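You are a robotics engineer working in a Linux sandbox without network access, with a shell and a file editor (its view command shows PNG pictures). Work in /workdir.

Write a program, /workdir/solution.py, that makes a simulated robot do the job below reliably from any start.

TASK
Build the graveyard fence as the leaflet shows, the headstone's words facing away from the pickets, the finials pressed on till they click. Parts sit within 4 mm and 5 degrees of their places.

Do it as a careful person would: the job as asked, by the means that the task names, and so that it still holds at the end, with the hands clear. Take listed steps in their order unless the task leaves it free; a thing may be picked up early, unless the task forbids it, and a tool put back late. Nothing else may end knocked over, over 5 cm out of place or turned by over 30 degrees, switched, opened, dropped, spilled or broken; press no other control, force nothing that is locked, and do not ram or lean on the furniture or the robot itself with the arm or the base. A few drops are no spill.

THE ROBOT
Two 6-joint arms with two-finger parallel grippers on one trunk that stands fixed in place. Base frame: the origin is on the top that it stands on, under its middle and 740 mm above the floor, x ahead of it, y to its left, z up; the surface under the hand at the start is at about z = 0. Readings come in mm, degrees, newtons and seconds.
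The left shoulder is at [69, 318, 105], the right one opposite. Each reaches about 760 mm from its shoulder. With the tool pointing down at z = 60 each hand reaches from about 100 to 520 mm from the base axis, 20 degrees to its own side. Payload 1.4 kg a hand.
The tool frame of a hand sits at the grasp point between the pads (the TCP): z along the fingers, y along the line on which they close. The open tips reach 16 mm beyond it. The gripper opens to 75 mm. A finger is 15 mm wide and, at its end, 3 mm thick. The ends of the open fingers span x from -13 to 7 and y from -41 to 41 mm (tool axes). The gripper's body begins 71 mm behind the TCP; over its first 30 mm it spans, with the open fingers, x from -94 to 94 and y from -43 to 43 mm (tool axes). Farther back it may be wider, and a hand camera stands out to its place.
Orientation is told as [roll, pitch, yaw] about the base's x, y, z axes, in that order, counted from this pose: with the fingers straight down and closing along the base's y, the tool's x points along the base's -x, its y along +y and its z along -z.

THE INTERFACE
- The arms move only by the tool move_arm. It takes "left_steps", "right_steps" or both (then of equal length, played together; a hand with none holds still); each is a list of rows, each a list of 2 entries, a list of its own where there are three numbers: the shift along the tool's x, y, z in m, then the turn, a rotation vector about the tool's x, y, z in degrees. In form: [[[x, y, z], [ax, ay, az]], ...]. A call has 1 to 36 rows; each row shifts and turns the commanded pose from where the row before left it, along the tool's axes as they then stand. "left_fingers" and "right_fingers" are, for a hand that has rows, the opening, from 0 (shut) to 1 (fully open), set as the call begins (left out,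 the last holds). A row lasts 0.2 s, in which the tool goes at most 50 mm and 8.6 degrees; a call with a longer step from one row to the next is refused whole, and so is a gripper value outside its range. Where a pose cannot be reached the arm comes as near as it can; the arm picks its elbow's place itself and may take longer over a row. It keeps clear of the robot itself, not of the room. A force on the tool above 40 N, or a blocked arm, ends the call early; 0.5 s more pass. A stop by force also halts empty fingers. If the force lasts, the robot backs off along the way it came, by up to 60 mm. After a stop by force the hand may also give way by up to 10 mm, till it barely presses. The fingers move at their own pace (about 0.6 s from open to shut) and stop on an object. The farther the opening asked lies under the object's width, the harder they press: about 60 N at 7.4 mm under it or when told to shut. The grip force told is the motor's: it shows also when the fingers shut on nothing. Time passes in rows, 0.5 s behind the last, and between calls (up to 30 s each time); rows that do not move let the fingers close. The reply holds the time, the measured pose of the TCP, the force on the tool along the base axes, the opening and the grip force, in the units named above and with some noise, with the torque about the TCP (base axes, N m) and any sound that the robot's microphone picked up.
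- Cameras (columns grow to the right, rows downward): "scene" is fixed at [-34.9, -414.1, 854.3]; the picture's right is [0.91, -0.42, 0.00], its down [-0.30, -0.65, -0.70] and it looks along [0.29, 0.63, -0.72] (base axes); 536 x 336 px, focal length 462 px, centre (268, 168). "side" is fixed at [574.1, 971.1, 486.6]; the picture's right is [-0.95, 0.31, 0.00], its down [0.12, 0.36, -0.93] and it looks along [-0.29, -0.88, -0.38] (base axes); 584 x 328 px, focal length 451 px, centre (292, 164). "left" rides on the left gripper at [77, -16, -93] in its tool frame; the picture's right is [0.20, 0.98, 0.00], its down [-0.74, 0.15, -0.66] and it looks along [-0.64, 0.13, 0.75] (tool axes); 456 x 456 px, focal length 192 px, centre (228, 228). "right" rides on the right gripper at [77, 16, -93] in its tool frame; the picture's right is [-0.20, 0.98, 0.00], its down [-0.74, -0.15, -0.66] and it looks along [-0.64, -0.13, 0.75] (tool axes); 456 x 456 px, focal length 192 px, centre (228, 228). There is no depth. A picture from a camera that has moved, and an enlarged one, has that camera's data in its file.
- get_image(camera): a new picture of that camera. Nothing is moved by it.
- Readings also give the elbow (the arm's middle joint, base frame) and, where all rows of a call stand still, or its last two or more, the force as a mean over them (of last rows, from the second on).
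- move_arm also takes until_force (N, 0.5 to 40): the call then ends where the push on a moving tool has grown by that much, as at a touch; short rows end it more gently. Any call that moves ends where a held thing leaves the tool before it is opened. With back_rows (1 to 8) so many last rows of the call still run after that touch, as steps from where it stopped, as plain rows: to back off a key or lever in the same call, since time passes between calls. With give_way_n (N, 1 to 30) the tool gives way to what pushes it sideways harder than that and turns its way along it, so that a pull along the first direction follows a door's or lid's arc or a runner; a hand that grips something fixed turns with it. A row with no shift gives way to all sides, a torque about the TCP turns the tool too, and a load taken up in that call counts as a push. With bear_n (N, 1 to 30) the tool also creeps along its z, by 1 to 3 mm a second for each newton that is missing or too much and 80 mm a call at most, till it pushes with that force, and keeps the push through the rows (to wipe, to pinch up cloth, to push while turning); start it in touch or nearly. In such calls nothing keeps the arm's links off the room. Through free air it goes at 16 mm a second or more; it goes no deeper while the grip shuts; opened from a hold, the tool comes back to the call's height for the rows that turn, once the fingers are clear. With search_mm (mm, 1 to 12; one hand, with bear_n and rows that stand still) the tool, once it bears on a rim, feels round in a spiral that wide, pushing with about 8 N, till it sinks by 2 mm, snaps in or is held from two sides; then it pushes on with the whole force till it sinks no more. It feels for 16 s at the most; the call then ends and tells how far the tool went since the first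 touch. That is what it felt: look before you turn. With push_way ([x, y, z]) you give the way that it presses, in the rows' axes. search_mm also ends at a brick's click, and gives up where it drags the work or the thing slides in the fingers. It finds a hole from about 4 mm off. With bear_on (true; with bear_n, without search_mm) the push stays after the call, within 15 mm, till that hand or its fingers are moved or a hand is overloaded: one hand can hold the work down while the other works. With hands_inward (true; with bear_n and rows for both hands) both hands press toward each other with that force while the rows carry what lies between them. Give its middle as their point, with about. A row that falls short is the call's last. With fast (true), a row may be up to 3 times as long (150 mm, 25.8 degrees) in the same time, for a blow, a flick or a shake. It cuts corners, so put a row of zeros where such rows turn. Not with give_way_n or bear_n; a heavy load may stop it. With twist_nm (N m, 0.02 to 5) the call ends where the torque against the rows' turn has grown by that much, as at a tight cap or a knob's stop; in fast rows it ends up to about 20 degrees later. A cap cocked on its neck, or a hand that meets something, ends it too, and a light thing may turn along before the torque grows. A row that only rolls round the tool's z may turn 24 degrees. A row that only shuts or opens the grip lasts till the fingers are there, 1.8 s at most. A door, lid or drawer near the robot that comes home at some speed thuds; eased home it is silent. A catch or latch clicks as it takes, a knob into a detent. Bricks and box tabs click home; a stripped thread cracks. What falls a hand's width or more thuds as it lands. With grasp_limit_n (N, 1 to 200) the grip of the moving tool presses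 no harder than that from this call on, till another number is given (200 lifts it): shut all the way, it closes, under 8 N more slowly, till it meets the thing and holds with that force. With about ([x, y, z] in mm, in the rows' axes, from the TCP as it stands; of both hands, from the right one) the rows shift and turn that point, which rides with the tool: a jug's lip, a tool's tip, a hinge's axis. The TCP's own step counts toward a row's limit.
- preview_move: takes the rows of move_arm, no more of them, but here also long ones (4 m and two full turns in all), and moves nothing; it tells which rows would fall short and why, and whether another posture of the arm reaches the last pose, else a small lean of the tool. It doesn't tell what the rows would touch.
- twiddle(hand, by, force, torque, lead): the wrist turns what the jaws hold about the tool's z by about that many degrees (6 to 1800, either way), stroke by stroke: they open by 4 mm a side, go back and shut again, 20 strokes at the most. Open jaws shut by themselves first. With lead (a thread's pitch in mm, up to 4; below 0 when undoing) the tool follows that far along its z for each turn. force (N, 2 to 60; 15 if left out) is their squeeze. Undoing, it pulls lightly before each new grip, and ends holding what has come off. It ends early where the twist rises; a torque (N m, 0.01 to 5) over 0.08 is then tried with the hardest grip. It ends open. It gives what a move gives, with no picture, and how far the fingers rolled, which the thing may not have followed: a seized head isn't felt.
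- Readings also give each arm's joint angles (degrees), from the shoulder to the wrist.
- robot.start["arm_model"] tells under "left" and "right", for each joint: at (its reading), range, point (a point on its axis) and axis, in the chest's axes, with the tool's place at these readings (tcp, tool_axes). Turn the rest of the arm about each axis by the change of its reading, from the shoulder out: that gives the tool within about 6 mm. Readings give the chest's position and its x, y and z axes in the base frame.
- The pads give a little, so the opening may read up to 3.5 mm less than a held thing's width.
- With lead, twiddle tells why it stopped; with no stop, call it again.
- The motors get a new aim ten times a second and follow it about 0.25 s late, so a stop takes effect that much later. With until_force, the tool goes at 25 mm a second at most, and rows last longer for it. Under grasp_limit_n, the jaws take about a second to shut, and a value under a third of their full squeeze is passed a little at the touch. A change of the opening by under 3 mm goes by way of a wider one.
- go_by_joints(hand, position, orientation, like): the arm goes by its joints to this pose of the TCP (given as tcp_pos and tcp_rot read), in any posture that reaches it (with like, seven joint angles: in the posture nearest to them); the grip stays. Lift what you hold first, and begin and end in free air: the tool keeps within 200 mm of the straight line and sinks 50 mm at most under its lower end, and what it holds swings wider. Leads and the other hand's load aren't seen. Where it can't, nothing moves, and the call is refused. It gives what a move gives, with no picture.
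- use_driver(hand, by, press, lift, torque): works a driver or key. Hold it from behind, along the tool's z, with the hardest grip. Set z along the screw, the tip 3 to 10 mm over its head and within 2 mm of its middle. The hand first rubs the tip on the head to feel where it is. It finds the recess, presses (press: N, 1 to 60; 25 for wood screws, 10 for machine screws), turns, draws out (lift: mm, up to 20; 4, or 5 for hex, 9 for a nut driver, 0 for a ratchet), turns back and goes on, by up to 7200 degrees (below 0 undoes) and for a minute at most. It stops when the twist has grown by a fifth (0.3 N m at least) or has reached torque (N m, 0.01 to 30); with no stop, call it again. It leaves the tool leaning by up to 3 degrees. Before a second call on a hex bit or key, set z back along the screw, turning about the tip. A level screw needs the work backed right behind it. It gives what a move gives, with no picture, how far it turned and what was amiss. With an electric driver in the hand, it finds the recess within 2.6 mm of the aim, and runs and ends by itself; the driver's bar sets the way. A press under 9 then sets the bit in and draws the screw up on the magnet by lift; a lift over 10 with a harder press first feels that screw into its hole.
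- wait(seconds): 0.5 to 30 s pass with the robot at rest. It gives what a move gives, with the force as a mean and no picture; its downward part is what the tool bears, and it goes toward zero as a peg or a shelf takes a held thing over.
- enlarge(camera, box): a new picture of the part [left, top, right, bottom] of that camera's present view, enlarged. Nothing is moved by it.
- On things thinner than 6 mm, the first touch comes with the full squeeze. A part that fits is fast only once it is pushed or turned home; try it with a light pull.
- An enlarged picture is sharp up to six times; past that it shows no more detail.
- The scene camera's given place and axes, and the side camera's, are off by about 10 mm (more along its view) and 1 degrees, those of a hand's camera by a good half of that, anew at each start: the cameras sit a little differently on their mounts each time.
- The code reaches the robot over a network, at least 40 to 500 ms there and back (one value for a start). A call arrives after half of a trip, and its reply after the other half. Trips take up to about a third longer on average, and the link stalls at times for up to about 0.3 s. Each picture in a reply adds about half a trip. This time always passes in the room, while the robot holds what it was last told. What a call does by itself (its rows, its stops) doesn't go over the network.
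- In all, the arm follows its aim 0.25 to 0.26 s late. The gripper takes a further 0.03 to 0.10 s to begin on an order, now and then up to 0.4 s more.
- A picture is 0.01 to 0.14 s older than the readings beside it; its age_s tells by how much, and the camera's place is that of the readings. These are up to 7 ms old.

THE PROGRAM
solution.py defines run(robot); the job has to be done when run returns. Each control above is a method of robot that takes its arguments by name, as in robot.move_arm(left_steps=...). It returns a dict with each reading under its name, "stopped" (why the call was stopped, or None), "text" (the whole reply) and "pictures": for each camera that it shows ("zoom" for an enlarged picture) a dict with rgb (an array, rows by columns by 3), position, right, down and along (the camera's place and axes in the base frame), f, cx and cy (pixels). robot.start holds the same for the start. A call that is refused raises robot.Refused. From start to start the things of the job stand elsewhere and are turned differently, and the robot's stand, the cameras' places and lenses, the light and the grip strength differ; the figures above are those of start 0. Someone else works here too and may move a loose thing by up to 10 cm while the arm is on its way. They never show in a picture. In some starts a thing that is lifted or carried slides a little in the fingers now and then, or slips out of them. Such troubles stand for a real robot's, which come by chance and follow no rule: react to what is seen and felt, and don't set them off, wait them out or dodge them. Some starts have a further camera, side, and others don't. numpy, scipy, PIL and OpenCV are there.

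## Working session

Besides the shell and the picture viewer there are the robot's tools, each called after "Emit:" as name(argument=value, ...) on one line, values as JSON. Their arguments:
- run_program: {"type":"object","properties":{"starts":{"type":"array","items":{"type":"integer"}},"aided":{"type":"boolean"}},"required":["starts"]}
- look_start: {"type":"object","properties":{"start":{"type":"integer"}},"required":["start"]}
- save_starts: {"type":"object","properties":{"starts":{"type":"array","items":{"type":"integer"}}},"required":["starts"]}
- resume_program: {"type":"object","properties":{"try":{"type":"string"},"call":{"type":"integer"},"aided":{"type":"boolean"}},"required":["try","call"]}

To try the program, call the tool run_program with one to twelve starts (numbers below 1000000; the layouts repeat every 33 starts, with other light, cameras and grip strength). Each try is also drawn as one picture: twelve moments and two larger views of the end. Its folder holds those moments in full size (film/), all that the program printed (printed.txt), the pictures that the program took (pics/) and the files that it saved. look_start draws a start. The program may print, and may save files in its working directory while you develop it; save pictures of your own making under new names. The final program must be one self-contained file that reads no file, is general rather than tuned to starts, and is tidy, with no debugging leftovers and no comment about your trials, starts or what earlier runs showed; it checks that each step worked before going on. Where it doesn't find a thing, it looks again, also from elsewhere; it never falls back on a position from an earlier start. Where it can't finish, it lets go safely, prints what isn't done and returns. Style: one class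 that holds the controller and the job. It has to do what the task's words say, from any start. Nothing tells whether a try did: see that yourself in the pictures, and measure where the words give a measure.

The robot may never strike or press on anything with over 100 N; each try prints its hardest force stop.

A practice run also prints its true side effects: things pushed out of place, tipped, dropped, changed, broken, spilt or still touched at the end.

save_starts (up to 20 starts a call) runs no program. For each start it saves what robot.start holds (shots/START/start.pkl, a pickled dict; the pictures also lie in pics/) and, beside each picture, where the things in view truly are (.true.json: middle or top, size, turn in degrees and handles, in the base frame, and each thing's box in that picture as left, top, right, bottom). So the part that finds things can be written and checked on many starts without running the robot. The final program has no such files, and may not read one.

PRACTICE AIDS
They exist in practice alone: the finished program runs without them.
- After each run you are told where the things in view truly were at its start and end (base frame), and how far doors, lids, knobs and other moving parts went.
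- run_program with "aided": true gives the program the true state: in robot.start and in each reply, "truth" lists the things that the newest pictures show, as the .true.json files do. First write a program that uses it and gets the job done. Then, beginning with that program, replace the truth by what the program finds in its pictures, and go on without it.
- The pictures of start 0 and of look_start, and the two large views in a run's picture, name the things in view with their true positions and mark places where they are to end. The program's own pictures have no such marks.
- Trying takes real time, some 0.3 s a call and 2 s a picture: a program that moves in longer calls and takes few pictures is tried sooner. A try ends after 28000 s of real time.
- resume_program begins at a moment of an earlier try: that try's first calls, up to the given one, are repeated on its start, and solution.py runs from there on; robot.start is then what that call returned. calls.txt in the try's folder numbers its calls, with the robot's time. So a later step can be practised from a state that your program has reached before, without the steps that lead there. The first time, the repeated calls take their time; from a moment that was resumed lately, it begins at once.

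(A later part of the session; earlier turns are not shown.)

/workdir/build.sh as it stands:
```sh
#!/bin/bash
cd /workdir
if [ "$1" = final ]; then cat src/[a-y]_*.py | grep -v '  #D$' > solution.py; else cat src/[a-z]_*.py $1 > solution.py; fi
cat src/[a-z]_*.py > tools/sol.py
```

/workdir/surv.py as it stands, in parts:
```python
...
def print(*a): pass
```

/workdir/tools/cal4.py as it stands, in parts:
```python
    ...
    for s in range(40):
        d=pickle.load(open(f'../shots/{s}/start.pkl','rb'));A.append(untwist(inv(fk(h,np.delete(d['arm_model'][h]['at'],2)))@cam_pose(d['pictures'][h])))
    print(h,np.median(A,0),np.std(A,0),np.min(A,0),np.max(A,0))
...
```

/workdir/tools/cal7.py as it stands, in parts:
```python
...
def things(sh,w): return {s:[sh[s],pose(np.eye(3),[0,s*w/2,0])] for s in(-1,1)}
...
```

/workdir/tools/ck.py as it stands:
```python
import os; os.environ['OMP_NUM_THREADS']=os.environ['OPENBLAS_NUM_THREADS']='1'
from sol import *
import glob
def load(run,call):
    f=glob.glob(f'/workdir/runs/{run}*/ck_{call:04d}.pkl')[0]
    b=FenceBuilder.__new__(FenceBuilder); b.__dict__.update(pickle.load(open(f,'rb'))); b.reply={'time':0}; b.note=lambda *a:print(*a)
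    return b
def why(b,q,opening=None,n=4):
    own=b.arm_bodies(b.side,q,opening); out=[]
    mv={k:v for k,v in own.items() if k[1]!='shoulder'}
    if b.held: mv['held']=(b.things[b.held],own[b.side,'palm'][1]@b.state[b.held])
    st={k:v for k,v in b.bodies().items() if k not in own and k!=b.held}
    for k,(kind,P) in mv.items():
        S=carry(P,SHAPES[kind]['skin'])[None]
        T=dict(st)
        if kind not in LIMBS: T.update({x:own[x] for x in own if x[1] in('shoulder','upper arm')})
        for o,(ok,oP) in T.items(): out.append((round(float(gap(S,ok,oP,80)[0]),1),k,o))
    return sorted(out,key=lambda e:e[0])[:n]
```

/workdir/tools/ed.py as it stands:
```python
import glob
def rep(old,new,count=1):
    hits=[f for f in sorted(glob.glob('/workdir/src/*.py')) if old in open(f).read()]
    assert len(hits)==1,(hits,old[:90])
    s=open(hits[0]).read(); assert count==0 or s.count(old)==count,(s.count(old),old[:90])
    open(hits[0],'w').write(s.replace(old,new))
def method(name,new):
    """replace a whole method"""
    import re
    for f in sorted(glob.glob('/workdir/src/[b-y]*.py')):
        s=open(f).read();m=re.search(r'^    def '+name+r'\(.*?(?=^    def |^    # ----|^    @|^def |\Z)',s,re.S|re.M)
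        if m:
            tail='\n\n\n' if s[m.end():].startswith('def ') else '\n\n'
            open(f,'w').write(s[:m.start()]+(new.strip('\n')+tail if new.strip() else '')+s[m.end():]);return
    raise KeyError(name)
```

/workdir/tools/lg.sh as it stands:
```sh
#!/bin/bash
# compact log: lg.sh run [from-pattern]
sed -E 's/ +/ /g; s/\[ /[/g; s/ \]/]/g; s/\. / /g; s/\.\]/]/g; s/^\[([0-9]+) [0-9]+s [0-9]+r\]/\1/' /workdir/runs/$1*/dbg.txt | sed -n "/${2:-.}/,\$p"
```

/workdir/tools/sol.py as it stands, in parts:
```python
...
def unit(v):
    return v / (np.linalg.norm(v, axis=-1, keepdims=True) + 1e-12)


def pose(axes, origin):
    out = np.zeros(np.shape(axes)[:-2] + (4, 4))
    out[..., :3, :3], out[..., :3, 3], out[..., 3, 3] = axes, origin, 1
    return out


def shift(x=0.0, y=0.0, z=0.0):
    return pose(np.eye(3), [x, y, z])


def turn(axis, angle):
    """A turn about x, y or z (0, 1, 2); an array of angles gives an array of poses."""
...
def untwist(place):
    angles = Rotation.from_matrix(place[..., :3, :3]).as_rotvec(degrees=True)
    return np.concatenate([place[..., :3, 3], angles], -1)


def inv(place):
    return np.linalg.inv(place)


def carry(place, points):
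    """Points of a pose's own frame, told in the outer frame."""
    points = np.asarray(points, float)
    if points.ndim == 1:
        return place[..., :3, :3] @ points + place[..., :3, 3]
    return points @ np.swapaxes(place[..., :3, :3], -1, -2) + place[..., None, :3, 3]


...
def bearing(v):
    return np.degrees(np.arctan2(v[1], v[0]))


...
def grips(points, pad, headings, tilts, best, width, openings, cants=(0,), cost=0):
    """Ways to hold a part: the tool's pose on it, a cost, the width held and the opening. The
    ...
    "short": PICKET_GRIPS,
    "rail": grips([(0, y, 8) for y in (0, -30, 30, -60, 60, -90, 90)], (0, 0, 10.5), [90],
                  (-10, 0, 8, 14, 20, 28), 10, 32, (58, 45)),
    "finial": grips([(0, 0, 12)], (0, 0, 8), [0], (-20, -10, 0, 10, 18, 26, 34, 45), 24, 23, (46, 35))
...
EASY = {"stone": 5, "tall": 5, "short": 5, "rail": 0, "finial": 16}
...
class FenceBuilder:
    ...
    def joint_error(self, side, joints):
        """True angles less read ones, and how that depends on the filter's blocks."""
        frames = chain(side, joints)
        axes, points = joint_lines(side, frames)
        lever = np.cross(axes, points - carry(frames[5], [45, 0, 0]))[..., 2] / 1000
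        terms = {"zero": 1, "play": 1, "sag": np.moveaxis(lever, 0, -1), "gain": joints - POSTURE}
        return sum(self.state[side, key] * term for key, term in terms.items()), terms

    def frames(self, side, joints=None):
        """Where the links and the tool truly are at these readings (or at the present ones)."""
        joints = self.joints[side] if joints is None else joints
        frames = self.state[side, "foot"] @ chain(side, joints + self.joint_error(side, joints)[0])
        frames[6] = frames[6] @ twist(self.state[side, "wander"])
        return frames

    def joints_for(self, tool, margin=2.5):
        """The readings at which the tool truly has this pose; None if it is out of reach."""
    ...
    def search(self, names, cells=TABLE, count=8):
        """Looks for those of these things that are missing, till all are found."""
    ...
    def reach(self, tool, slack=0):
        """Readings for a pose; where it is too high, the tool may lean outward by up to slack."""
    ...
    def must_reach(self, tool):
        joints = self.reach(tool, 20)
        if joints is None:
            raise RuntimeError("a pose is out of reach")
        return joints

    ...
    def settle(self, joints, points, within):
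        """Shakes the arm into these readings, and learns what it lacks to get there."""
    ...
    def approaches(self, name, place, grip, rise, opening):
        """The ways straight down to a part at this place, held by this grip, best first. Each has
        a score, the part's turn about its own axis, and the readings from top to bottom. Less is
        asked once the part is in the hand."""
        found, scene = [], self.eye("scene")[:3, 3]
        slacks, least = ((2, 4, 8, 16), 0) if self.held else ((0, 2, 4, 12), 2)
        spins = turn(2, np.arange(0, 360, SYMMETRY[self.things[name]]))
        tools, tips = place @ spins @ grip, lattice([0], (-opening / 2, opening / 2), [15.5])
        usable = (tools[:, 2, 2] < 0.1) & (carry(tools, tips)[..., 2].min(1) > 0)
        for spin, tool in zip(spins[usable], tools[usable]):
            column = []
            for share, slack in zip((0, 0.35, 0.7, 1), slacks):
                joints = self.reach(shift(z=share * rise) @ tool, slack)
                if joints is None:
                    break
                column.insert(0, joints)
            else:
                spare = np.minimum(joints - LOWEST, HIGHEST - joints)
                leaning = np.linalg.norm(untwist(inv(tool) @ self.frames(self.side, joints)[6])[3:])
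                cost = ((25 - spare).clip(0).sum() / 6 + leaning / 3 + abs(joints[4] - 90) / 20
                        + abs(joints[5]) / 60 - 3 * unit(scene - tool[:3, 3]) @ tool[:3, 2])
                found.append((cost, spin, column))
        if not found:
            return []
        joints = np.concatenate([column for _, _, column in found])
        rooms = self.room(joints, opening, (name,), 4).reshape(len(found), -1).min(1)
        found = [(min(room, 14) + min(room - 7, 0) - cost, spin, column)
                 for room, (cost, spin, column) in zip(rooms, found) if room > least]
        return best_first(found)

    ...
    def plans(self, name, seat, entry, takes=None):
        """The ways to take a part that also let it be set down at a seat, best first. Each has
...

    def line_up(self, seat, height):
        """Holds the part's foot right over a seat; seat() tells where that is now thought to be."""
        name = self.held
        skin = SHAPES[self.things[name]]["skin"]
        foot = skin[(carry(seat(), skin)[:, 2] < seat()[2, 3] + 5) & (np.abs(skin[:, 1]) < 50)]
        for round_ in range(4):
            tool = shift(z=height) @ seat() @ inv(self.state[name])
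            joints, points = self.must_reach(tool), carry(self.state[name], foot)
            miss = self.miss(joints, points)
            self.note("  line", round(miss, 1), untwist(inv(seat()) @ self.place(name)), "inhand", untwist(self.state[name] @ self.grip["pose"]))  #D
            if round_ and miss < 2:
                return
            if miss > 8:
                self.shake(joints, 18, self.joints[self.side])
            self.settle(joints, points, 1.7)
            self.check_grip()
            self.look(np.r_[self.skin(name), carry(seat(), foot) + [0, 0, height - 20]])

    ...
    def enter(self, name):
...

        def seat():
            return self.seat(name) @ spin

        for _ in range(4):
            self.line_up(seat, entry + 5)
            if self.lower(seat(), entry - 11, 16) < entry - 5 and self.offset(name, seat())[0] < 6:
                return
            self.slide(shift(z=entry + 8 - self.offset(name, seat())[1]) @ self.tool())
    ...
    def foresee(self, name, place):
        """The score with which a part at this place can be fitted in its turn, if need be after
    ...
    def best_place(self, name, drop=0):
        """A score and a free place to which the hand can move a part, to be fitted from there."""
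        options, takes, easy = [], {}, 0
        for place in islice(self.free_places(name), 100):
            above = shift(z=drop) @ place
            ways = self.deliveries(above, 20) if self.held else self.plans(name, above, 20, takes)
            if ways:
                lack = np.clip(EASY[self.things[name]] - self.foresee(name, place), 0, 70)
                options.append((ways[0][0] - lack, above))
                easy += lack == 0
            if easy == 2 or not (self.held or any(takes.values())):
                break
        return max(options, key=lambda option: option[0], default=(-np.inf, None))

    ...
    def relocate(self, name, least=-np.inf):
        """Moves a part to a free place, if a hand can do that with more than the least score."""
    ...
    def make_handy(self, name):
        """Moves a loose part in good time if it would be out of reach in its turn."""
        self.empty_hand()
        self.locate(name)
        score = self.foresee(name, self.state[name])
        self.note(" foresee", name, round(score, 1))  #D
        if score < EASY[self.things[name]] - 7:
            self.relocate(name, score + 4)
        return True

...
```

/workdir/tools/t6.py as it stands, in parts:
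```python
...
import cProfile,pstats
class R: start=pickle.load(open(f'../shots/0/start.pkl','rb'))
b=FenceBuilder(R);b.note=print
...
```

```bash
cd /workdir && cat > tools/t15.py <<'E'
from ck import *
import sys
b=load(sys.argv[1],int(sys.argv[2])); b.note=lambda *a:0; b.side='left'
print(untwist(b.state['base']),untwist(b.state['left','foot']),b.joint_error('left',np.array([0,-20,90,80,90,0.]))[0])
seat=b.seat('rail')
for y in (0,30,60,90):
  for tilt in (-10,0,8,14,20,28,35,42):
    g=grips([(0,y,8)],(0,0,10.5),[90],[tilt],10,32,[58])[0]
    o=f"y{y} t{tilt}"
    for sp in (0,180):
        tool=seat@turn(2,sp)@g['pose']
        q0,q1=[b.joints_for(shift(z=h)@tool,-30) for h in (0,89)]
        o+=f" | {q0[3:].round() if q0 is not None else None} {q1[1:].round() if q1 is not None else None}"
    a=b.approaches('rail',seat,g['pose'],89,48)
    print(o.replace('  ',' ').replace('. ',' '),[round(x[0]) for x in a])
E
tools/py t15.py 021_start152 366 | head -20; ls runs/021_start150/*.pkl; tools/lg.sh 021_start150 "===== rail" | grep -E "travel|grasp|plans" | head -4
```

```text
[234.  333.4   0.   -0.   -0.    0. ] [ 23.6 314.1 105.2  -0.2  -0.7  -0.3] [ 0.3  0.3  0.  -3.5  1.7  1.5]
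y0 t-10 | [82 79 65.] [ -5 91 102 79 65.] | [ 81 98 -77.] [ -8 93 101 98 -77.] []
y0 t0 | [81 89 72.] [ -7 90 101 89 72.] | [ 81 88 -85.] [ -9 92 101 88 -85.] []
y0 t8 | [81 96 79.] [ -9 90 101 96 79.] | [ 82 80 -91.] [ -9 91 102 80 -91.] []
y0 t14 | [ 82 102 84.] [ -9 90 102 102 84.] | [ 84 75 -97.] [ -8 90 104 75 -97.] []
y0 t20 | [ 83 109 89.] [ -9 91 103 109 89.] | [ 86  69 -102.] [ -7  89 106  69 -102.] []
y0 t28 | [ 85 116 96.] [ -8 91 105 116 96.] | [ 89  62 -110.] [ -5  89 109  62 -110.] []
y0 t35 | [ 88 123 104.] [ -6 91 108 123 104.] | [ 92  56 -117.] [ -3  88 113  56 -117.] []
y0 t42 | [ 91 128 112.] [ -4 92 112 128 112.] | [ 97  52 -125.] [  0  88 117  51 -125.] []
y30 t-10 | [83 80 58.] [ -2 88 103 80 58.] | [ 82 98 -69.] [ -6 91 102 98 -69.] []
y30 t0 | [81 89 65.] [ -5 88 101 89 65.] | [ 81 88 -77.] [ -8 91 101 88 -77.] []
y30 t8 | [80 96 71.] [ -7 89 100 96 71.] | [ 81 80 -83.] [ -9 90 101 80 -83.] []
y30 t14 | [ 79 102 75.] [ -9 90 99 102 76.] | [ 82 74 -88.] [ -9 90 102 74 -88.] []
y30 t20 | [ 80 108 80.] [ -9 91 100 108 80.] | [ 83 68 -94.] [ -9 90 103 68 -94.] []
y30 t28 | [ 81 117 87.] [ -9 92 101 117 87.] | [ 86  61 -101.] [ -8  91 106  61 -101.] []
y30 t35 | [ 83 123 94.] [ -9 93 103 123 94.] | [ 89  55 -109.] [ -6  91 109  55 -109.] []
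y30 t42 | [ 86 130 102.] [ -7 94 106 130 102.] | [ 92  49 -117.] [ -4  91 112  49 -116.] []
y60 t-10 | [83 81 53.] [ 2 84 104 81 53.] | [ 83 97 -63.] [ -3 89 103 97 -63.] []
y60 t0 | [80 89 59.] [ -2 86 101 89 59.] | [ 81 88 -70.] [ -6 89 101 88 -70.] []
y60 t8 | [78 96 64.] [-5 88 99 96 64.] | [ 80 81 -76.] [ -8 90 100 81 -76.] []
runs/021_start150/ck_0039.pkl
runs/021_start150/ck_0073.pkl
runs/021_start150/ck_0162.pkl
runs/021_start150/ck_0205.pkl
runs/021_start150/ck_0247.pkl
runs/021_start150/ck_0291.pkl
runs/021_start150/ck_0334.pkl
runs/021_start150/ck_0370.pkl
runs/021_start150/ck_0419.pkl
runs/021_start150/ck_0457.pkl
runs/021_start150/ck_0502.pkl
runs/021_start150/ck_0543.pkl
370 plans rail [(-7, np.float64(9.8)), (-7, np.float64(9.8)), (-10, np.float64(13.0)), (-10, np.float64(13.0))]
370 travel [8.1 11.8 102.4 63.3 76.6 -70.5] 2
385 grasp rail [358.7 367.7 -0 -0.1 -0.5 12.5] err [0.1 -0.1 0.7 0.1 0 -0] [8 14.8 111.7 50.5 76.4 -70.6]
392 travel [-27.8 -16.2 96.8 84.8 103 60.8] 3
```

```bash
cd /workdir && cat > tools/t15.py <<'E'
from ck import *
import sys
b=load(sys.argv[1],int(sys.argv[2])); b.note=lambda *a:0; b.side='left'
seat=b.seat('rail')
def need(tool,margin):
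    outward = turn(2, bearing(tool[:3, 3] - b.state['left', "foot"][:3, 3]))
    for a in np.arange(0,30,.5):
        axes = (outward @ turn(1, -a) @ inv(outward) @ tool)[:3, :3]
        if b.joints_for(pose(axes, carry(tool, [0, 0, 8])) @ shift(z=-8),margin) is not None: return a
for y in (0,60,90,108,-60,-90,-108):
  o=f"y{y}"
  for tilt in (0,8,14,20,28):
    g=grips([(0,y,8)],(0,0,10.5),[90],[tilt],10,32,[58])[0]
    o+=f" |t{tilt}"
    for sp in (0,180):
        tool=seat@turn(2,sp)@g['pose']
        o+=f" {need(shift(z=67)@tool,2.5)}/{need(shift(z=55)@tool,2.5)}"
  print(o.replace('.0',''))
s=pickle.load(open('../shots/0/start.pkl','rb'))['arm_model']['left']
print(str(s)[:900])
E
tools/py t15.py 021_start152 366; tools/lg.sh 021_start150 "===== stone" | sed '/===== tall/,$d' | grep -v "settle\|look \[[0-9]*\] " | cut -c1-190 | head -50
```

```text
y0 |t0 13/10 13.5/10.5 |t8 13/10 14.5/11.5 |t14 13.5/10.5 16/13 |t20 15/12 19/16 |t28 20/16.5 None/None
y60 |t0 12/8.5 12.5/9.5 |t8 9.5/6.5 11.5/8.5 |t14 8/5 11.5/8.5 |t20 7.5/4.5 12/9 |t28 8/4.5 15/12
y90 |t0 11/8 12/9 |t8 7.5/5 9.5/6.5 |t14 5.5/3 8.5/5.5 |t20 4/1 8.5/5 |t28 2.5/0 9/6
y108 |t0 11/8 11.5/8.5 |t8 7/4 8.5/5.5 |t14 4.5/1.5 7/4 |t20 2.5/0 6/3 |t28 0/0 6/2.5
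y-60 |t0 13.5/10.5 12.5/9.5 |t8 15/12.5 15.5/12.5 |t14 17.5/14.5 18.5/16 |t20 21/18 None/None |t28 None/None None/None
y-90 |t0 13/10 11.5/9 |t8 15.5/13 15.5/15.5 |t14 18.5/16 None/None |t20 None/None None/None |t28 None/None None/None
y-108 |t0 12.5/9.5 11/8.5 |t8 15.5/13 None/None |t14 19/16 None/None |t20 None/None None/None |t28 None/None None/None
{'at': [-62.41, 22.53, 0.0, 80.09, 78.01, 90.44, -61.28], 'range': [[-148.0, 173.0], [-88.0, 118.0], [0.0, 0.0], [2.0, 175.0], [-88.0, 88.0], [2.0, 178.0], [-118.0, 118.0]], 'point': [[60.0, 300.0, -40.9], [69.3, 317.7, 0.0], [69.3, 317.7, 0.0], [116.1, 407.4, 243.9], [233.0, 630.9, 248.9], [250.9, 665.2, 174.5], [232.1, 629.9, 139.6]], 'axis': [[0.0, 0.0, -1.0], [-0.8863, 0.4632, 0.0], [0.0, 0.0, 0.0], [-0.8863, 0.4632, 0.0], [-0.8863, 0.4632, 0.0], [0.4632, 0.8862, -0.0109], [0.0118, 0.0061, 0.9999]], 'slides': [False, False, False, False, False, False, False], 'tcp': [186.6, 628.3, 9.2], 'tool_axes': [[-0.9997, -0.0195, 0.0119], [-0.0196, 0.9998, -0.0059], [-0.0118, -0.0061, -0.9999]]}
73 ===== stone
75 words side [-0.3 0.9 0.3] 0.62
75 OFFSET stone [235.1 -6.1 0.2] False
75 plans stone [(8, np.float64(3.0)), (8, np.float64(0.0)), (2, np.float64(6.0)), (2, np.float64(6.0))]
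75 travel [39 19.3 83.2 79.6 89.4 -51.7] 2
79 look [40, 41] ['left', 'side'] base:0.95/187 finial1:0.96/96 finial3:0.96/182 holder:0.83/250 rail:1.00/35 stone:0.90/195 short0:1.00/43 short1:1.00/30 tall0:0.86/44
85 grasp stone [335.2 138.8 5.6 0.1 -0.3 1.2] err [-0.4 0.5 0.4 0.1 -0.1 0.2] [39.3 21 94 67 89.4 -51.4]
91 look [45, 46] ['left', 'side'] base:0.78/45 finial1:0.92/84 finial3:0.95/111 holder:0.85/297 rail:0.93/28 stone:0.89/227 short0:1.00/23 tall0:0.81/32
91 inhand [1.4 0.3 -1.3 0.3 0.6 -0.2] 13.3
91 travel [7.7 -23.7 128 78.3 89.3 -83.4] 2
94 line 10.7 [-2 1.6 35.6 0.4 0.8 -0.5] inhand [1.5 0.4 -1.2 0.3 0.3 -0]
105 look [50, 51, 52] ['left', 'scene', 'side'] base:0.91/1072 finial0:0.98/47 finial1:0.99/131 rail:1.00/347 stone:0.42/363 finial2:0.87/31 finial3:0.98/104 holder:0.85/183 short0:1.00/74 s
105 look [53, 54, 55] ['left', 'scene', 'side'] stone:0.61/285
105 line 5.1 [0.6 0.3 10.4 -0.4 -1.7 0.6] inhand [2.7 -0.4 9.7 -0.9 0.1 -0.4]
114 look [57, 58, 59] ['left', 'scene', 'side'] base:0.91/1048 finial0:0.98/49 finial1:0.99/135 rail:1.00/315 stone:0.65/374 finial2:0.91/33 finial3:0.97/105 holder:0.84/188 short0:1.00/73 s
114 look [60, 61, 62] ['left', 'scene', 'side'] stone:0.89/264
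114 line 7.5 [0.5 -0.6 6.1 0 0.5 0] inhand [2.5 0.1 19.7 -0.3 0.3 -0.1]
121 look [64, 65, 66] ['left', 'scene', 'side'] base:0.93/1065 finial0:0.98/48 finial1:1.00/144 rail:0.99/320 stone:0.88/384 finial2:0.87/30 finial3:0.96/104 holder:0.85/189 short0:1.00/74 s
121 line 2.5 [-0.5 -2.4 17.7 -0.3 0 -0.2] inhand [2.3 0.2 19.8 -0.2 0.3 -0.1]
126 look [68, 69, 70] ['left', 'scene', 'side'] base:0.93/1022 finial0:0.95/43 finial1:0.99/140 rail:0.99/321 stone:0.89/376 finial2:0.97/31 finial3:0.98/104 holder:0.86/192 short0:1.00/76 s
128 lower 2.5 [-0.8 -0.5 13.7 -0 -0.8 -0.3] [-0.1, -0.2, 12.0] 12.9
130 line 3.0 [-2 -1.5 20.6 -0.2 -0.8 -0.2] inhand [2.2 0.1 19.8 -0.1 0.3 -0.1]
135 look [74, 75, 76] ['left', 'scene', 'side'] base:0.94/1017 finial0:0.96/49 finial1:0.99/140 rail:1.00/322 stone:0.89/377 finial2:0.90/30 finial3:0.98/104 holder:0.84/186 short0:1.00/75 s
135 line 3.2 [-2.7 -1.6 18.2 -0 0.5 0] inhand [2.3 0.1 19.6 -0.1 0.4 -0.1]
140 look [78, 79, 80] ['left', 'scene', 'side'] base:0.94/1056 finial0:0.98/47 finial1:1.00/140 rail:1.00/320 stone:0.88/376 finial2:0.93/30 finial3:0.98/105 holder:0.85/186 short0:1.00/75 s
140 line 1.9 [-0.8 -1.7 17.7 -0.1 0.1 -0] inhand [2.2 0.2 19.7 -0.1 0.4 -0.1]
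142 lower 2.5 [-0.2 -0.5 13.7 -0.1 -0.8 -0] [-1.4, -0.7, 10.6] 12.9
144 line 2.4 [-1.4 -1.8 19.1 -0.2 -0.7 -0.1] inhand [2.1 0.1 19.8 -0.1 0.4 -0.1]
149 look [84, 85, 86] ['left', 'scene', 'side'] base:0.92/1056 finial0:0.98/48 finial1:0.99/138 rail:0.99/328 stone:0.89/376 finial2:0.90/30 finial3:0.97/105 holder:0.86/186 short0:1.00/75 s
149 line 1.6 [-1.5 -0.3 18.1 0 0.1 0.1] inhand [2.2 0.2 19.6 -0 0.5 -0.1]
151 lower 2.5 [-1.2 0.3 13.7 0.2 -0.3 0.1] [-0.3, -0.4, 11.6] 12.9
153 line 1.5 [-0.6 -1 20 -0.1 -0.7 0.1] inhand [2 0.2 19.8 -0 0.4 -0.1]
156 look [90, 91, 92] ['left', 'scene', 'side'] base:0.93/1059 finial0:0.96/46 finial1:0.99/143 rail:0.99/329 stone:0.89/377 finial2:0.87/30 finial3:0.96/101 holder:0.86/192 short0:1.00/75 s
156 line 1.6 [-0.9 -0.8 20.3 -0 -0.6 0.1] inhand [2.1 0.2 19.5 -0 0.4 -0.1]
158 lower 2.5 [-3.2 0.9 13.8 0.1 -0.2 0.2] [-0.7, -1.2, 11.1] 12.9
160 MISHAP stone does not go in 12.9 [214.4 343 109.3]
162 travel [8.3 -23.4 123 82.9 89.4 -82.7] 1
165 line 14.1 [-2.8 -2.1 41.2 0.3 0.1 -0.2] inhand [1.9 0.1 19.9 -0 0.5 -0]
176 look [98, 99, 100] ['left', 'scene', 'side'] base:0.92/1063 finial0:0.94/47 finial1:1.00/141 rail:0.99/325 stone:0.90/376 finial2:0.91/33 finial3:0.97/106 holder:0.86/186 short0:1.00/74 
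176 line 2.0 [-1.8 -0.4 18.8 -0.1 0.4 0.3] inhand [2.1 0.2 19.7 -0.1 0.5 -0.1]
178 lower 2.5 [-0.6 0.8 13.9 0.1 -0.9 0.2] [-2.2, -1.5, 11.3] 12.9
180 line 2.2 [-2.1 -0.3 19.1 -0 -0.9 0.1] inhand [2 0.2 19.8 -0 0.4 -0.1]
185 look [104, 105, 106] ['left', 'scene', 'side'] base:0.94/1035 finial0:0.96/46 finial1:0.99/140 rail:0.99/324 stone:0.88/378 finial2:0.90/30 finial3:0.98/106 holder:0.86/189 short0:1.00/7
185 line 2.7 [-2.5 -0.5 18.4 0.1 0.2 0.3] inhand [2.1 0.1 19.5 -0 0.4 -0.1]
190 look [108, 109, 110] ['left', 'scene', 'side'] base:0.93/1066 finial0:0.98/48 finial1:1.00/138 rail:1.00/324 stone:0.88/376 finial2:0.93/30 finial3:0.98/106 holder:0.86/188 short0:1.00/7
190 line 2.2 [-0.7 -1.9 18.2 -0.3 0.1 -0.3] inhand [2.2 0.2 19.6 -0.1 0.3 -0.1]
195 look [112, 113, 114] ['left', 'scene', 'side'] base:0.92/1074 finial0:0.98/46 finial1:0.99/136 rail:1.00/330 stone:0.89/377 finial2:0.94/31 finial3:0.98/104 holder:0.85/189 short0:1.00/7
195 line 1.1 [0.1 -1.1 18.2 -0.1 -0.3 0.1] inhand [2.1 0.2 19.7 -0.1 0.3 -0.1]
197 lower 2.5 [0.5 0.6 3.5 0 -0.2 0.1] [-0.5, -0.8, 0.1] 12.9
199 lower -4 [1.1 0.9 -0 0 -0.5 0.1] [-0.7, -0.3, 6.1] 12.9
```

```bash
cd /workdir && cat > tools/t16.py <<'E'
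import re,glob,collections,sys
D=collections.defaultdict(list)
for f in sorted(sum((glob.glob(f'../runs/{r}*/dbg.txt') for r in sys.argv[1:]),[])):
    for l in open(f):
        m=re.search(r'===== (\w+)',l)
        if m: kind=m[1]
        m=re.search(r'line [\d.]+ \[(.*?)\]',l)
        if m: last=m[1].split()
        m=re.search(r'lower (2.5|21|56|3) \[(.*?)\]',l)
        if m:
            v=m[2].split(); D[kind].append((float(v[2])-float(m[1])<6,f.split('/')[2][9:],last[:2],v[:2]))
for k,v in D.items():
    print(k,sum(x[0] for x in v),'/',len(v),' '.join(f"{s}:{a[0]},{a[1]}" for ok,s,a,b in v if not ok))
E
tools/py t16.py 015 016 017 018 021
```

```text
stone 28 / 35 100:-1.3,-0.4 150:-0.5,-2.4 150:-0.8,-1.7 150:-1.5,-0.3 150:-0.9,-0.8 150:-1.8,-0.4 152:1.2,-0.1
tall 57 / 57 
short 52 / 57 39:1.1,-0.2 100:1.5,-1. 107:0.5,0.5 164:-0.8,-1.4 164:0.4,-1.2
rail 23 / 23 
finial 93 / 94 47:10.6,0.3
```

```bash
cd /workdir && cat > /tmp/e3.py <<'E'
from ed import *
rep('''        slacks, least = ((2, 4, 8, 16), 0) if self.held else ((0, 2, 4, 12), 2)
''','''        slacks, least = ((2, 6, 12, 22), 0) if self.held else ((0, 2, 10, 18), 2)
''')
rep('''            column = []
            for share, slack in zip((0, 0.35, 0.7, 1), slacks):''','''            column = []
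            for share, slack in zip((0, 0.35, 0.7, 1), slacks):''')
rep('''                leaning = np.linalg.norm(untwist(inv(tool) @ self.frames(self.side, joints)[6])[3:])
                cost = ((25 - spare).clip(0).sum() / 6 + leaning / 3 + abs(joints[4] - 90) / 20
                        + abs(joints[5]) / 60 - 3 * unit(scene - tool[:3, 3]) @ tool[:3, 2])
''','''                leans = untwist(inv(tool) @ self.frames(self.side, np.array(column))[6])[:, 3:]
                cost = ((25 - spare).clip(0).sum() / 6 + abs(joints[4] - 90) / 20
                        + abs(joints[5]) / 60 + np.linalg.norm(leans, axis=1) @ (0.3, 1.5, 1.5, 1.5)
                        - 3 * unit(scene - tool[:3, 3]) @ tool[:3, 2])
''')
rep('''        joints = self.reach(tool, 20)''','''        joints = self.reach(tool, 26)''')
rep('''    "rail": grips([(0, y, 8) for y in (0, -30, 30, -60, 60, -90, 90)], (0, 0, 10.5), [90],
                  (-10, 0, 8, 14, 20, 28), 10, 32, (58, 45)),''','''    "rail": grips([(0, y, 8) for y in (0, -30, 30, -60, 60, -90, 90, -108, 108)], (0, 0, 10.5),
                  [90], (-10, 0, 8, 14, 20, 28), 10, 32, (58, 45)),''')
rep('''            if ways:
                lack = np.clip(EASY[self.things[name]] - self.foresee(name, place), 0, 70)
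                options.append((ways[0][0] - lack, above))
''','''            if ways:
                lack = np.clip(ease - self.foresee(name, place), 0, 70)
                options.append((min(ways[0][0], ease) + ways[0][0] / 10 - lack, above))
''')
rep('''        options, takes, easy = [], {}, 0
''','''        options, takes, easy, ease = [], {}, 0, EASY[self.things[name]]
''')
rep('''    def line_up(self, seat, height):''','''    def line_up(self, seat, height, within=2.0):''')
rep('''            if round_ and miss < 2:''','''            if round_ and miss < within:''')
rep('''            self.settle(joints, points, 1.7)''','''            self.settle(joints, points, 0.85 * within)''')
rep('''        def seat():
            return self.seat(name) @ spin

        for _ in range(4):
            self.line_up(seat, entry + 5)
''','''        def seat():
            return self.seat(name) @ shift(*aside) @ spin

        for within, spread in ((2, 0), (1.2, 0), (1.2, 0.6), (1.2, 0.8)):
            aside = self.random.normal(0, spread, 2)
            self.line_up(seat, entry + 5, within)
''')
E
tools/py /tmp/e3.py; ./build.sh; cat > tools/t15.py <<'E'
from ck import *
import sys
b=load('021_start152',37); b.note=lambda *a:0; b.side='left'
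z0=b.state['left','zero'].copy()
for d in (4,0,-2,-4):
    b.state['left','zero']=z0+[0,0,0,d,0,0]
    t0=time.time(); f=b.foresee('rail',b.state['rail']); t1=time.time()
    kept=dict(b.state)
    for o in list(b.seats)[:5]: b.state[o]=b.seat(o)
    pl=b.plans('rail',b.seat('rail'),67); b.state=kept
    sc,P=b.best_place('rail')
    print(d,round(f),[(round(p[0]),p[1]['pose'][1,3].round(),round(np.degrees(np.arccos(-p[1]['pose'][2,2])))) for p in pl[:3]],'move',round(sc),untwist(P).round(),round(b.foresee('rail',P),1),round(t1-t0),round(time.time()-t1))
E
tools/py t15.py;  tools/lg.sh 021_start152 "===== stone" | head -16 | cut -c1-220
```

```text
4 -2 [(-2, np.float64(-59.0), 8), (-3, np.float64(-57.0), 14), (-4, np.float64(-87.0), 14)] move 2 [360. 340.   0.   0.   0. -26.] 0.8 2 7
0 -10 [(-10, np.float64(-59.0), 8), (-13, np.float64(-105.0), 14), (-13, np.float64(-104.0), 20)] move -5 [ 80. 500.   0.   0.   0.  13.] -6.2 1 19
-2 -16 [(-16, np.float64(-104.0), 20), (-17, np.float64(-105.0), 14), (-18, np.float64(-87.0), 14)] move -9 [360. 340.   0.   0.   0. -26.] -10.7 1 16
-4 -20 [(-20, np.float64(-104.0), 20), (-21, np.float64(-105.0), 14), (-23, np.float64(-104.0), 20)] move -12 [ 80. 500.   0.   0.   0.  13.] -13.4 1 9
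89 ===== stone
89 travel [-25 20.2 95.1 68.4 89 52.5] 2
92 look [49] ['left'] base:0.95/190 block:0.91/80 short0:0.91/69 short1:0.99/75 tall1:0.97/29
92 look [50] ['left'] base:0.95/189 block:0.91/80 rail:0.94/167 short0:0.91/69 short1:0.99/75 tall1:0.97/29
92 line 22.0 [-1.1 2.1 43.2 -0.2 0.4 -0.3] inhand [0.9 0 1.7 0.1 0.2 0.1]
95 look [51] ['left'] base:0.95/145 block:0.98/64 short0:1.00/54 short1:0.92/48 tall1:0.95/21
97 look [52, 53, 54] ['left', 'scene', 'side'] base:0.97/762 block:0.99/197 rail:0.98/541 short0:0.83/175 short1:0.86/223 tall1:0.78/138 tall0:0.74/154 finial3:1.00/19 holder:0.97/124
97 line 2.2 [1.9 0.8 8 -0.3 -0.1 -0.1] inhand [0.8 0.1 1.8 0.2 0.2 0.1]
99 settle 2.7 [1 -45 -24 26 -31 3] [2 -14 -6 -7 -4 -2]
101 settle 2.0 [-1 -31 -26 30 -17 -19] [2 -29 -19 8 -13 -11]
103 settle 0.9 [-11 10 -21 6 -14 -10] [-4 -24 -30 11 -20 -16]
104 look [55] ['left'] base:0.92/140 block:0.98/65 short0:0.98/53 short1:0.98/48 tall1:0.95/20
106 look [56, 57, 58] ['left', 'scene', 'side'] base:0.97/761 block:0.99/199 rail:0.98/543 short0:0.82/170 short1:0.88/226 tall1:0.81/142 tall0:0.76/153 finial3:1.00/19 holder:0.96/124
106 line 1.4 [1.3 0.6 7 -0.2 -0.1 -0] inhand [0.9 0.1 1.7 0.2 0.2 0.1]
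108 lower -2 [-0.9 0.1 1.6 -0.4 0.3 -0.2] [-0.7, -0.4, 0.6] 31.0
112 look [59] ['left'] base:0.97/208 block:0.97/70 short0:0.63/38 short1:0.89/83 tall1:0.93/14
```

```bash
cd /workdir && cat > /tmp/e4.py <<'E'
from ed import *
rep('''                leans = untwist(inv(tool) @ self.frames(self.side, np.array(column))[6])[:, 3:]
                cost = ((25 - spare).clip(0).sum() / 6 + abs(joints[4] - 90) / 20
                        + abs(joints[5]) / 60 + np.linalg.norm(leans, axis=1) @ (0.3, 1.5, 1.5, 1.5)
''','''                reached = self.frames(self.side, np.array(column))[6]
                leans = np.linalg.norm(untwist(inv(tool) @ reached)[:, 3:], axis=1)
                cost = ((25 - spare).clip(0).sum() / 6 + leans[0] / 3 + leans[1:] @ leans[1:] / 4
                        + abs(joints[4] - 90) / 20 + abs(joints[5]) / 60
''')
rep('''self.relocate(name, score + 4)''','''self.relocate(name, score + 7)''')
E
tools/py /tmp/e4.py; ./build.sh; sed -i "s/,37)/,366)/" tools/t15.py; tools/py t15.py;  tools/lg.sh 021_start152 "^114" | sed '/grasp/,$d' | cut -c1-250 | head -20
```

```text
4 -1 [(-1, np.float64(-59.0), 8), (-1, np.float64(-105.0), 14), (-2, np.float64(-107.0), 8)] move 2 [340. 420.   0.   0.   0. -11.] 1.3 2 8
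0 -7 [(-7, np.float64(-105.0), 14), (-10, np.float64(-105.0), 14), (-12, np.float64(-107.0), 8)] move -3 [ 80. 500.   0.   0.   0.  13.] -4.5 1 26
-2 -13 [(-13, np.float64(-105.0), 14), (-15, np.float64(-104.0), 20), (-16, np.float64(-105.0), 14)] move -10 [360. 400.   0.   0.   0. -16.] -11.4 1 18
-4 -21 [(-21, np.float64(-105.0), 14), (-21, np.float64(-104.0), 20), (-24, np.float64(-104.0), 20)] move -18 [360. 400.   0.   0.   0. -16.] -19.1 1 19
114 look [60, 61, 62] ['left', 'scene', 'side'] base:0.97/795 block:0.99/212 rail:0.98/641 short0:0.82/157 short1:0.86/261 tall1:0.90/168 tall0:0.89/200 holder:0.97/75
115 look [63] ['scene'] holder:0.98/48 stone:0.43/21
116 look [64] ['side'] base:0.97/62 finial2:1.00/89 finial3:0.95/39 holder:0.98/179 stone:0.26/122
116 words side [0.6 -0.6 0.4] 0.71
116 OFFSET stone [237.8 -5.9 18.9] False
116 plans stone [(8, np.float64(3.0)), (8, np.float64(3.0)), (7, np.float64(0.0)), (7, np.float64(0.0))]
116 travel [38.6 18.9 84.2 80.8 87.8 -71.5] 2
119 look [65] ['left'] base:0.82/89 finial1:0.98/50 finial2:0.93/68 finial3:0.94/89 holder:0.74/142
121 look [66, 67, 68] ['left', 'scene', 'side'] base:0.93/304 finial1:0.98/50 finial2:0.96/157 finial3:0.96/173 holder:0.82/557 stone:0.31/337 rail:1.00/41 short1:0.88/26 tall0:1.00/38 tall1:1.00/55
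121 MISHAP stone is not where it was 40.0 [310.8 127.9 120.3]
122 travel [-60 33.6 30.2 76.4 90 0] 2
125 look [69] ['scene'] base:1.00/65 finial1:0.96/78 finial2:0.96/48 rail:1.00/116
125 rated stone []
126 look [70] ['scene'] 
126 rated stone [(0.42, 0.5, 0.53, 104, 233, 119), (0.4, 0.39, 0.57, 143, 263, 33), (0.38, 0.4, 0.53, 145, 263, 34)]
127 look [71] ['scene'] base:1.00/45 rail:1.00/81
127 rated stone []
128 look [72] ['side'] base:0.98/316 finial2:0.95/41 finial3:0.97/75 holder:0.81/227 rail:1.00/52 short0:0.77/13 short1:0.95/37 tall0:1.00/45 tall1:1.00/72
128 rated stone [(0.76, 0.74, 0.99, 102, 308, 129)]
129 close ('stone', 0.77, 0.75, 0.97, 114, 308, 129)
```

```bash
cd /workdir && tools/lg.sh 021_start152 | sed '/^135/,$d' | grep -oE "^[0-9]+ look \[[0-9, ]*\] \[[^]]*\]|stone:[0-9./]+|holder:[0-9./]+|^[0-9]+ found (stone|fill).*" | tr '\n' ' ' | sed -E "s/ ([0-9]+ (look|found))/\n\1/g" | grep -E "stone|holder" | cut -c1-120 | sed "s/'//g" | tr '\n' ';'; cat > tools/t14.py <<'E'
from ck import *
for c in (37,85):
  try:
    b=load('021_start152',c)
    print(c,[untwist(inv(b.state['base'])@b.state[n]) for n in ('holder','stone')])
  except Exception as e: print(e)
E
ls runs/021_start152/*.pkl | head -4; tools/py t14.py
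```

```text
34 found filled-holder side 0.79 [308.3 128.2 40.9] [-0 -0.1 100];36 look [20] [side] holder:0.96/253;40 look [21] [left] holder:0.99/138 stone:0.58/26;42 look [22, 23, 24] [left, scene, side] holder:0.99/226 stone:0.61/51;46 look [25] [left] holder:0.97/36;46 look [26] [left] holder:0.97/36;53 look [27] [left] holder:0.99/116 stone:1.00/10;53 look [28] [left] holder:0.99/116 stone:1.00/10;56 look [29] [left] holder:0.99/84 stone:1.00/17;56 look [30] [left] holder:0.98/84 stone:1.00/18;59 look [31] [left] holder:0.96/74 stone:1.00/29;61 look [32, 33, 34] [left, scene, side] holder:0.91/425 stone:0.40/154;67 look [35] [left] holder:0.99/79;69 look [36, 37, 38] [left, scene, side] holder:0.89/431 stone:0.27/126;74 look [40, 41, 42] [left, scene, side] holder:0.97/169 stone:0.39/46;85 look [46, 47, 48] [left, scene, side] holder:0.99/163 stone:0.25/115;97 look [52, 53, 54] [left, scene, side] holder:0.97/124;106 look [56, 57, 58] [left, scene, side] holder:0.96/124;114 look [60, 61, 62] [left, scene, side] holder:0.97/75;115 look [63] [scene] holder:0.98/48 stone:0.43/21;116 look [64] [side] holder:0.98/179 stone:0.26/122;119 look [65] [left] holder:0.74/142;121 look [66, 67, 68] [left, scene, side] holder:0.82/557 stone:0.31/337;128 look [72] [side] holder:0.81/227;129 found stone side 0.77 [308.1 129 44] [-0 -0.3 100];131 look [74] [side] holder:0.95/173 stone:0.97/109;134 look [75] [left] holder:0.91/129;136 look [76, 77, 78] [left, scene, side] holder:0.89/580 stone:0.95/317;140 look [79] [left] holder:0.90/160;140 look [80] [left] holder:0.90/174 stone:0.99/93;147 look [81] [left] holder:0.99/169;149 look [82, 83, 84] [left, scene, side] holder:0.90/652 stone:0.89/362;152 look [86] [left] stone:0.88/98;159 look [88, 89, 90] [left, scene, side] stone:0.86/368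 holder:0.95/61;164 look [92, 93, 94] [left, scene, side] stone:0.87/364 holder:0.98/61;168 look [96] [left] stone:0.90/100;173 look [98, 99, 100] [left, scene, side] stone:0.88/362 holder:0.95/64;183 look [102, 103, 104] [left, scene, side] stone:0.88/323 holder:0.99/137;188 look [106, 107, 108] [left, scene, side] holder:0.98/208 stone:0.90/105;203 look [112, 113, 114] [left, scene, side] holder:0.94/212 stone:0.88/104;206 look [115] [left] stone:0.98/43;206 look [116] [left] stone:0.98/43;211 look [117] [left] holder:0.94/18 stone:0.93/74;213 look [118, 119, 120] [left, scene, side] holder:0.97/435 stone:0.93/295;218 look [121] [left] holder:1.00/20 stone:0.93/73;220 look [122, 123, 124] [left, scene, side] holder:0.96/423 stone:0.93/297;228 look [125] [left] holder:1.00/18 stone:0.98/47;230 look [126, 127, 128] [left, scene, side] holder:0.97/512 stone:0.93/280;235 look [130, 131, 132] [left, scene, side] holder:0.92/164 stone:0.95/104;250 look [136, 137, 138] [left, scene, side] holder:0.95/196 stone:0.93/103;253 look [139] [left] holder:0.89/282 stone:0.99/84;253 look [140] [left] holder:0.90/281 stone:0.99/85;260 look [141] [left] holder:0.95/270 stone:0.97/116;262 look [142, 143, 144] [left, scene, side] holder:0.97/694 stone:0.95/309;270 look [145] [left] holder:0.91/277 stone:0.96/104;272 look [146, 147, 148] [left, scene, side] holder:0.95/715 stone:0.93/324;277 look [150, 151, 152] [left, scene, side] stone:0.92/165 holder:0.93/43;290 look [156, 157, 158] [left, scene, side] stone:0.94/174 holder:0.96/130;302 look [162, 163, 164] [left, scene, side] holder:0.97/186 stone:0.95/237;307 look [166, 167, 168] [left, scene, side] holder:0.98/189 stone:0.95/240;317 look [170, 171, 172] [left, scene, side] stone:0.94/244 holder:0.96/138;322 look [174, 175, 176] [left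, scene, side] stone:0.94/95;335 look [180, 181, 182] [left, scene, side] holder:0.91/32 stone:0.94/112;338 look [183] [left] holder:0.88/249 stone:0.93/44;338 look [184] [left] holder:0.88/250 stone:0.98/44;347 look [185] [left] holder:0.95/296 stone:0.89/72;349 look [186, 187, 188] [left, scene, side] holder:0.96/588 stone:0.90/223;354 look [189] [left] holder:0.96/280 stone:0.90/71;356 look [190, 191, 192] [left, scene, side] holder:0.96/567 stone:0.94/223;364 look [193] [left] holder:0.96/272 stone:0.98/50;366 look [194, 195, 196] [left, scene, side] holder:0.96/569 stone:0.94/237;371 look [198, 199, 200] [left, scene, side] holder:0.91/22 stone:0.87/89;388 look [204, 205, 206] [left, scene, side] holder:0.91/56 stone:0.89/90;398 look [210, 211, 212] [left, scene, side] holder:0.98/94 stone:0.93/208;406 look [214, 215, 216] [left, scene, side] holder:0.94/87 stone:0.96/211;411 look [218, 219, 220] [left, scene, side] holder:0.97/90 stone:0.95/210;424 look [224, 225, 226] [left, scene, side] holder:0.94/90 stone:0.95/188;500 look [262, 263, 264] [left, scene, side] holder:0.93/27 stone:0.93/87;508 look [266, 267, 268] [left, scene, side] holder:1.00/26 stone:0.89/83;513 look [270, 271, 272] [left, scene, side] holder:0.86/22 stone:0.92/89;526 look [276, 277, 278] [left, scene, side] holder:0.91/56 stone:0.91/87;574 look [298, 299, 300] [left, scene, side] holder:0.98/95 stone:0.94/215;582 look [302, 303, 304] [left, scene, side] holder:0.94/87 stone:0.95/211;587 look [306, 307, 308] [left, scene, side] holder:0.96/95 stone:0.95/211;600 look [312, 313, 314] [left, scene, side] holder:0.97/115 stone:0.92/194;712 look [371, 372, 373] [left, scene, side] holder:0.93/94 stone:0.96/214;717 look [375, 376, 377] [left, scene, side] holder:0.95/97 stone:0.95/207;722 look [379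, 380, 381] [left, scene, side] holder:0.98/94 stone:0.95/212;730 look [383, 384, 385] [left, scene, side] holder:0.92/91 stone:0.93/209;735 look [387, 388, 389] [left, scene, side] holder:0.93/92 stone:0.97/209;750 look [393, 394, 395] [left, scene, side] holder:0.94/95 stone:0.94/186;1207 look [638] [left] stone:0.95/37;1207 look [639] [left] stone:0.95/37;1216 look [640] [left] stone:0.94/17;1218 look [641, 642, 643] [left, scene, side] stone:0.94/260 holder:0.93/107;1221 look [644] [left] stone:1.00/18;1223 look [645, 646, 647] [left, scene, side] stone:0.95/259 holder:0.94/110;1229 look [648] [left] stone:0.98/44;1231 look [649, 650, 651] [left, scene, side] stone:0.96/289 holder:0.93/113;1234 look [652] [left] stone:0.95/43;1236 look [653, 654, 655] [left, scene, side] stone:0.98/292 holder:0.91/106;1240 look [656] [left] stone:1.00/15;1240 look [657] [left] stone:1.00/15;1247 look [658] [left] stone:0.98/44;1249 look [659, 660, 661] [left, scene, side] stone:0.94/288 holder:0.94/115;runs/021_start152/ck_0037.pkl
runs/021_start152/ck_0087.pkl
runs/021_start152/ck_0088.pkl
runs/021_start152/ck_0089.pkl
37 [array([  74.2, -205.3,   -0.1,    0. ,    0.1, -179.6]), array([  74.2, -205.3,    5.9,    0. ,    0.1, -179.6])]
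list index out of range
```

```bash
cd /workdir && grep -h "\] words" runs/0{14,15,16,17,18,21}*/dbg.txt | sed -E 's/.*words //; s/\[ */[/; s/ +/ /g' | awk '{print $NF, substr($1,1,2), $2}' | sort -n | tr '\n' ';' | tr -d '['
```

```text
0.2 sc -0.5;0.23 sc -0.5;0.23 sc 0.6;0.24 sc -0.6;0.24 sc 0.5;0.24 sc 0.5;0.26 sc -0.5;0.26 sc -0.5;0.28 sc -0.6;0.28 sc 0.5;0.29 sc -0.7;0.3 sc -0.4;0.3 sc 0.3;0.3 sc 0.5;0.3 si -0.5;0.31 sc -0.5;0.32 sc -0.5;0.33 sc -0.5;0.33 sc -0.9;0.34 sc -0.4;0.34 sc 0.7;0.35 sc 0.4;0.35 sc 0.6;0.36 sc -0.3;0.36 sc -0.9;0.39 sc -0.5;0.4 sc -0.5;0.42 sc 0.4;0.43 sc -0.4;0.43 sc -0.6;0.45 sc -0.4;0.49 sc 0.5;0.51 si -0.7;0.6 sc 0.4;0.62 si -0.3;0.66 si 0.4;0.71 si 0.6;0.74 le -0.5;0.95 sc -0.7;0.97 sc -0.8;0.97 sc -0.8;0.98 sc -0.7;
```

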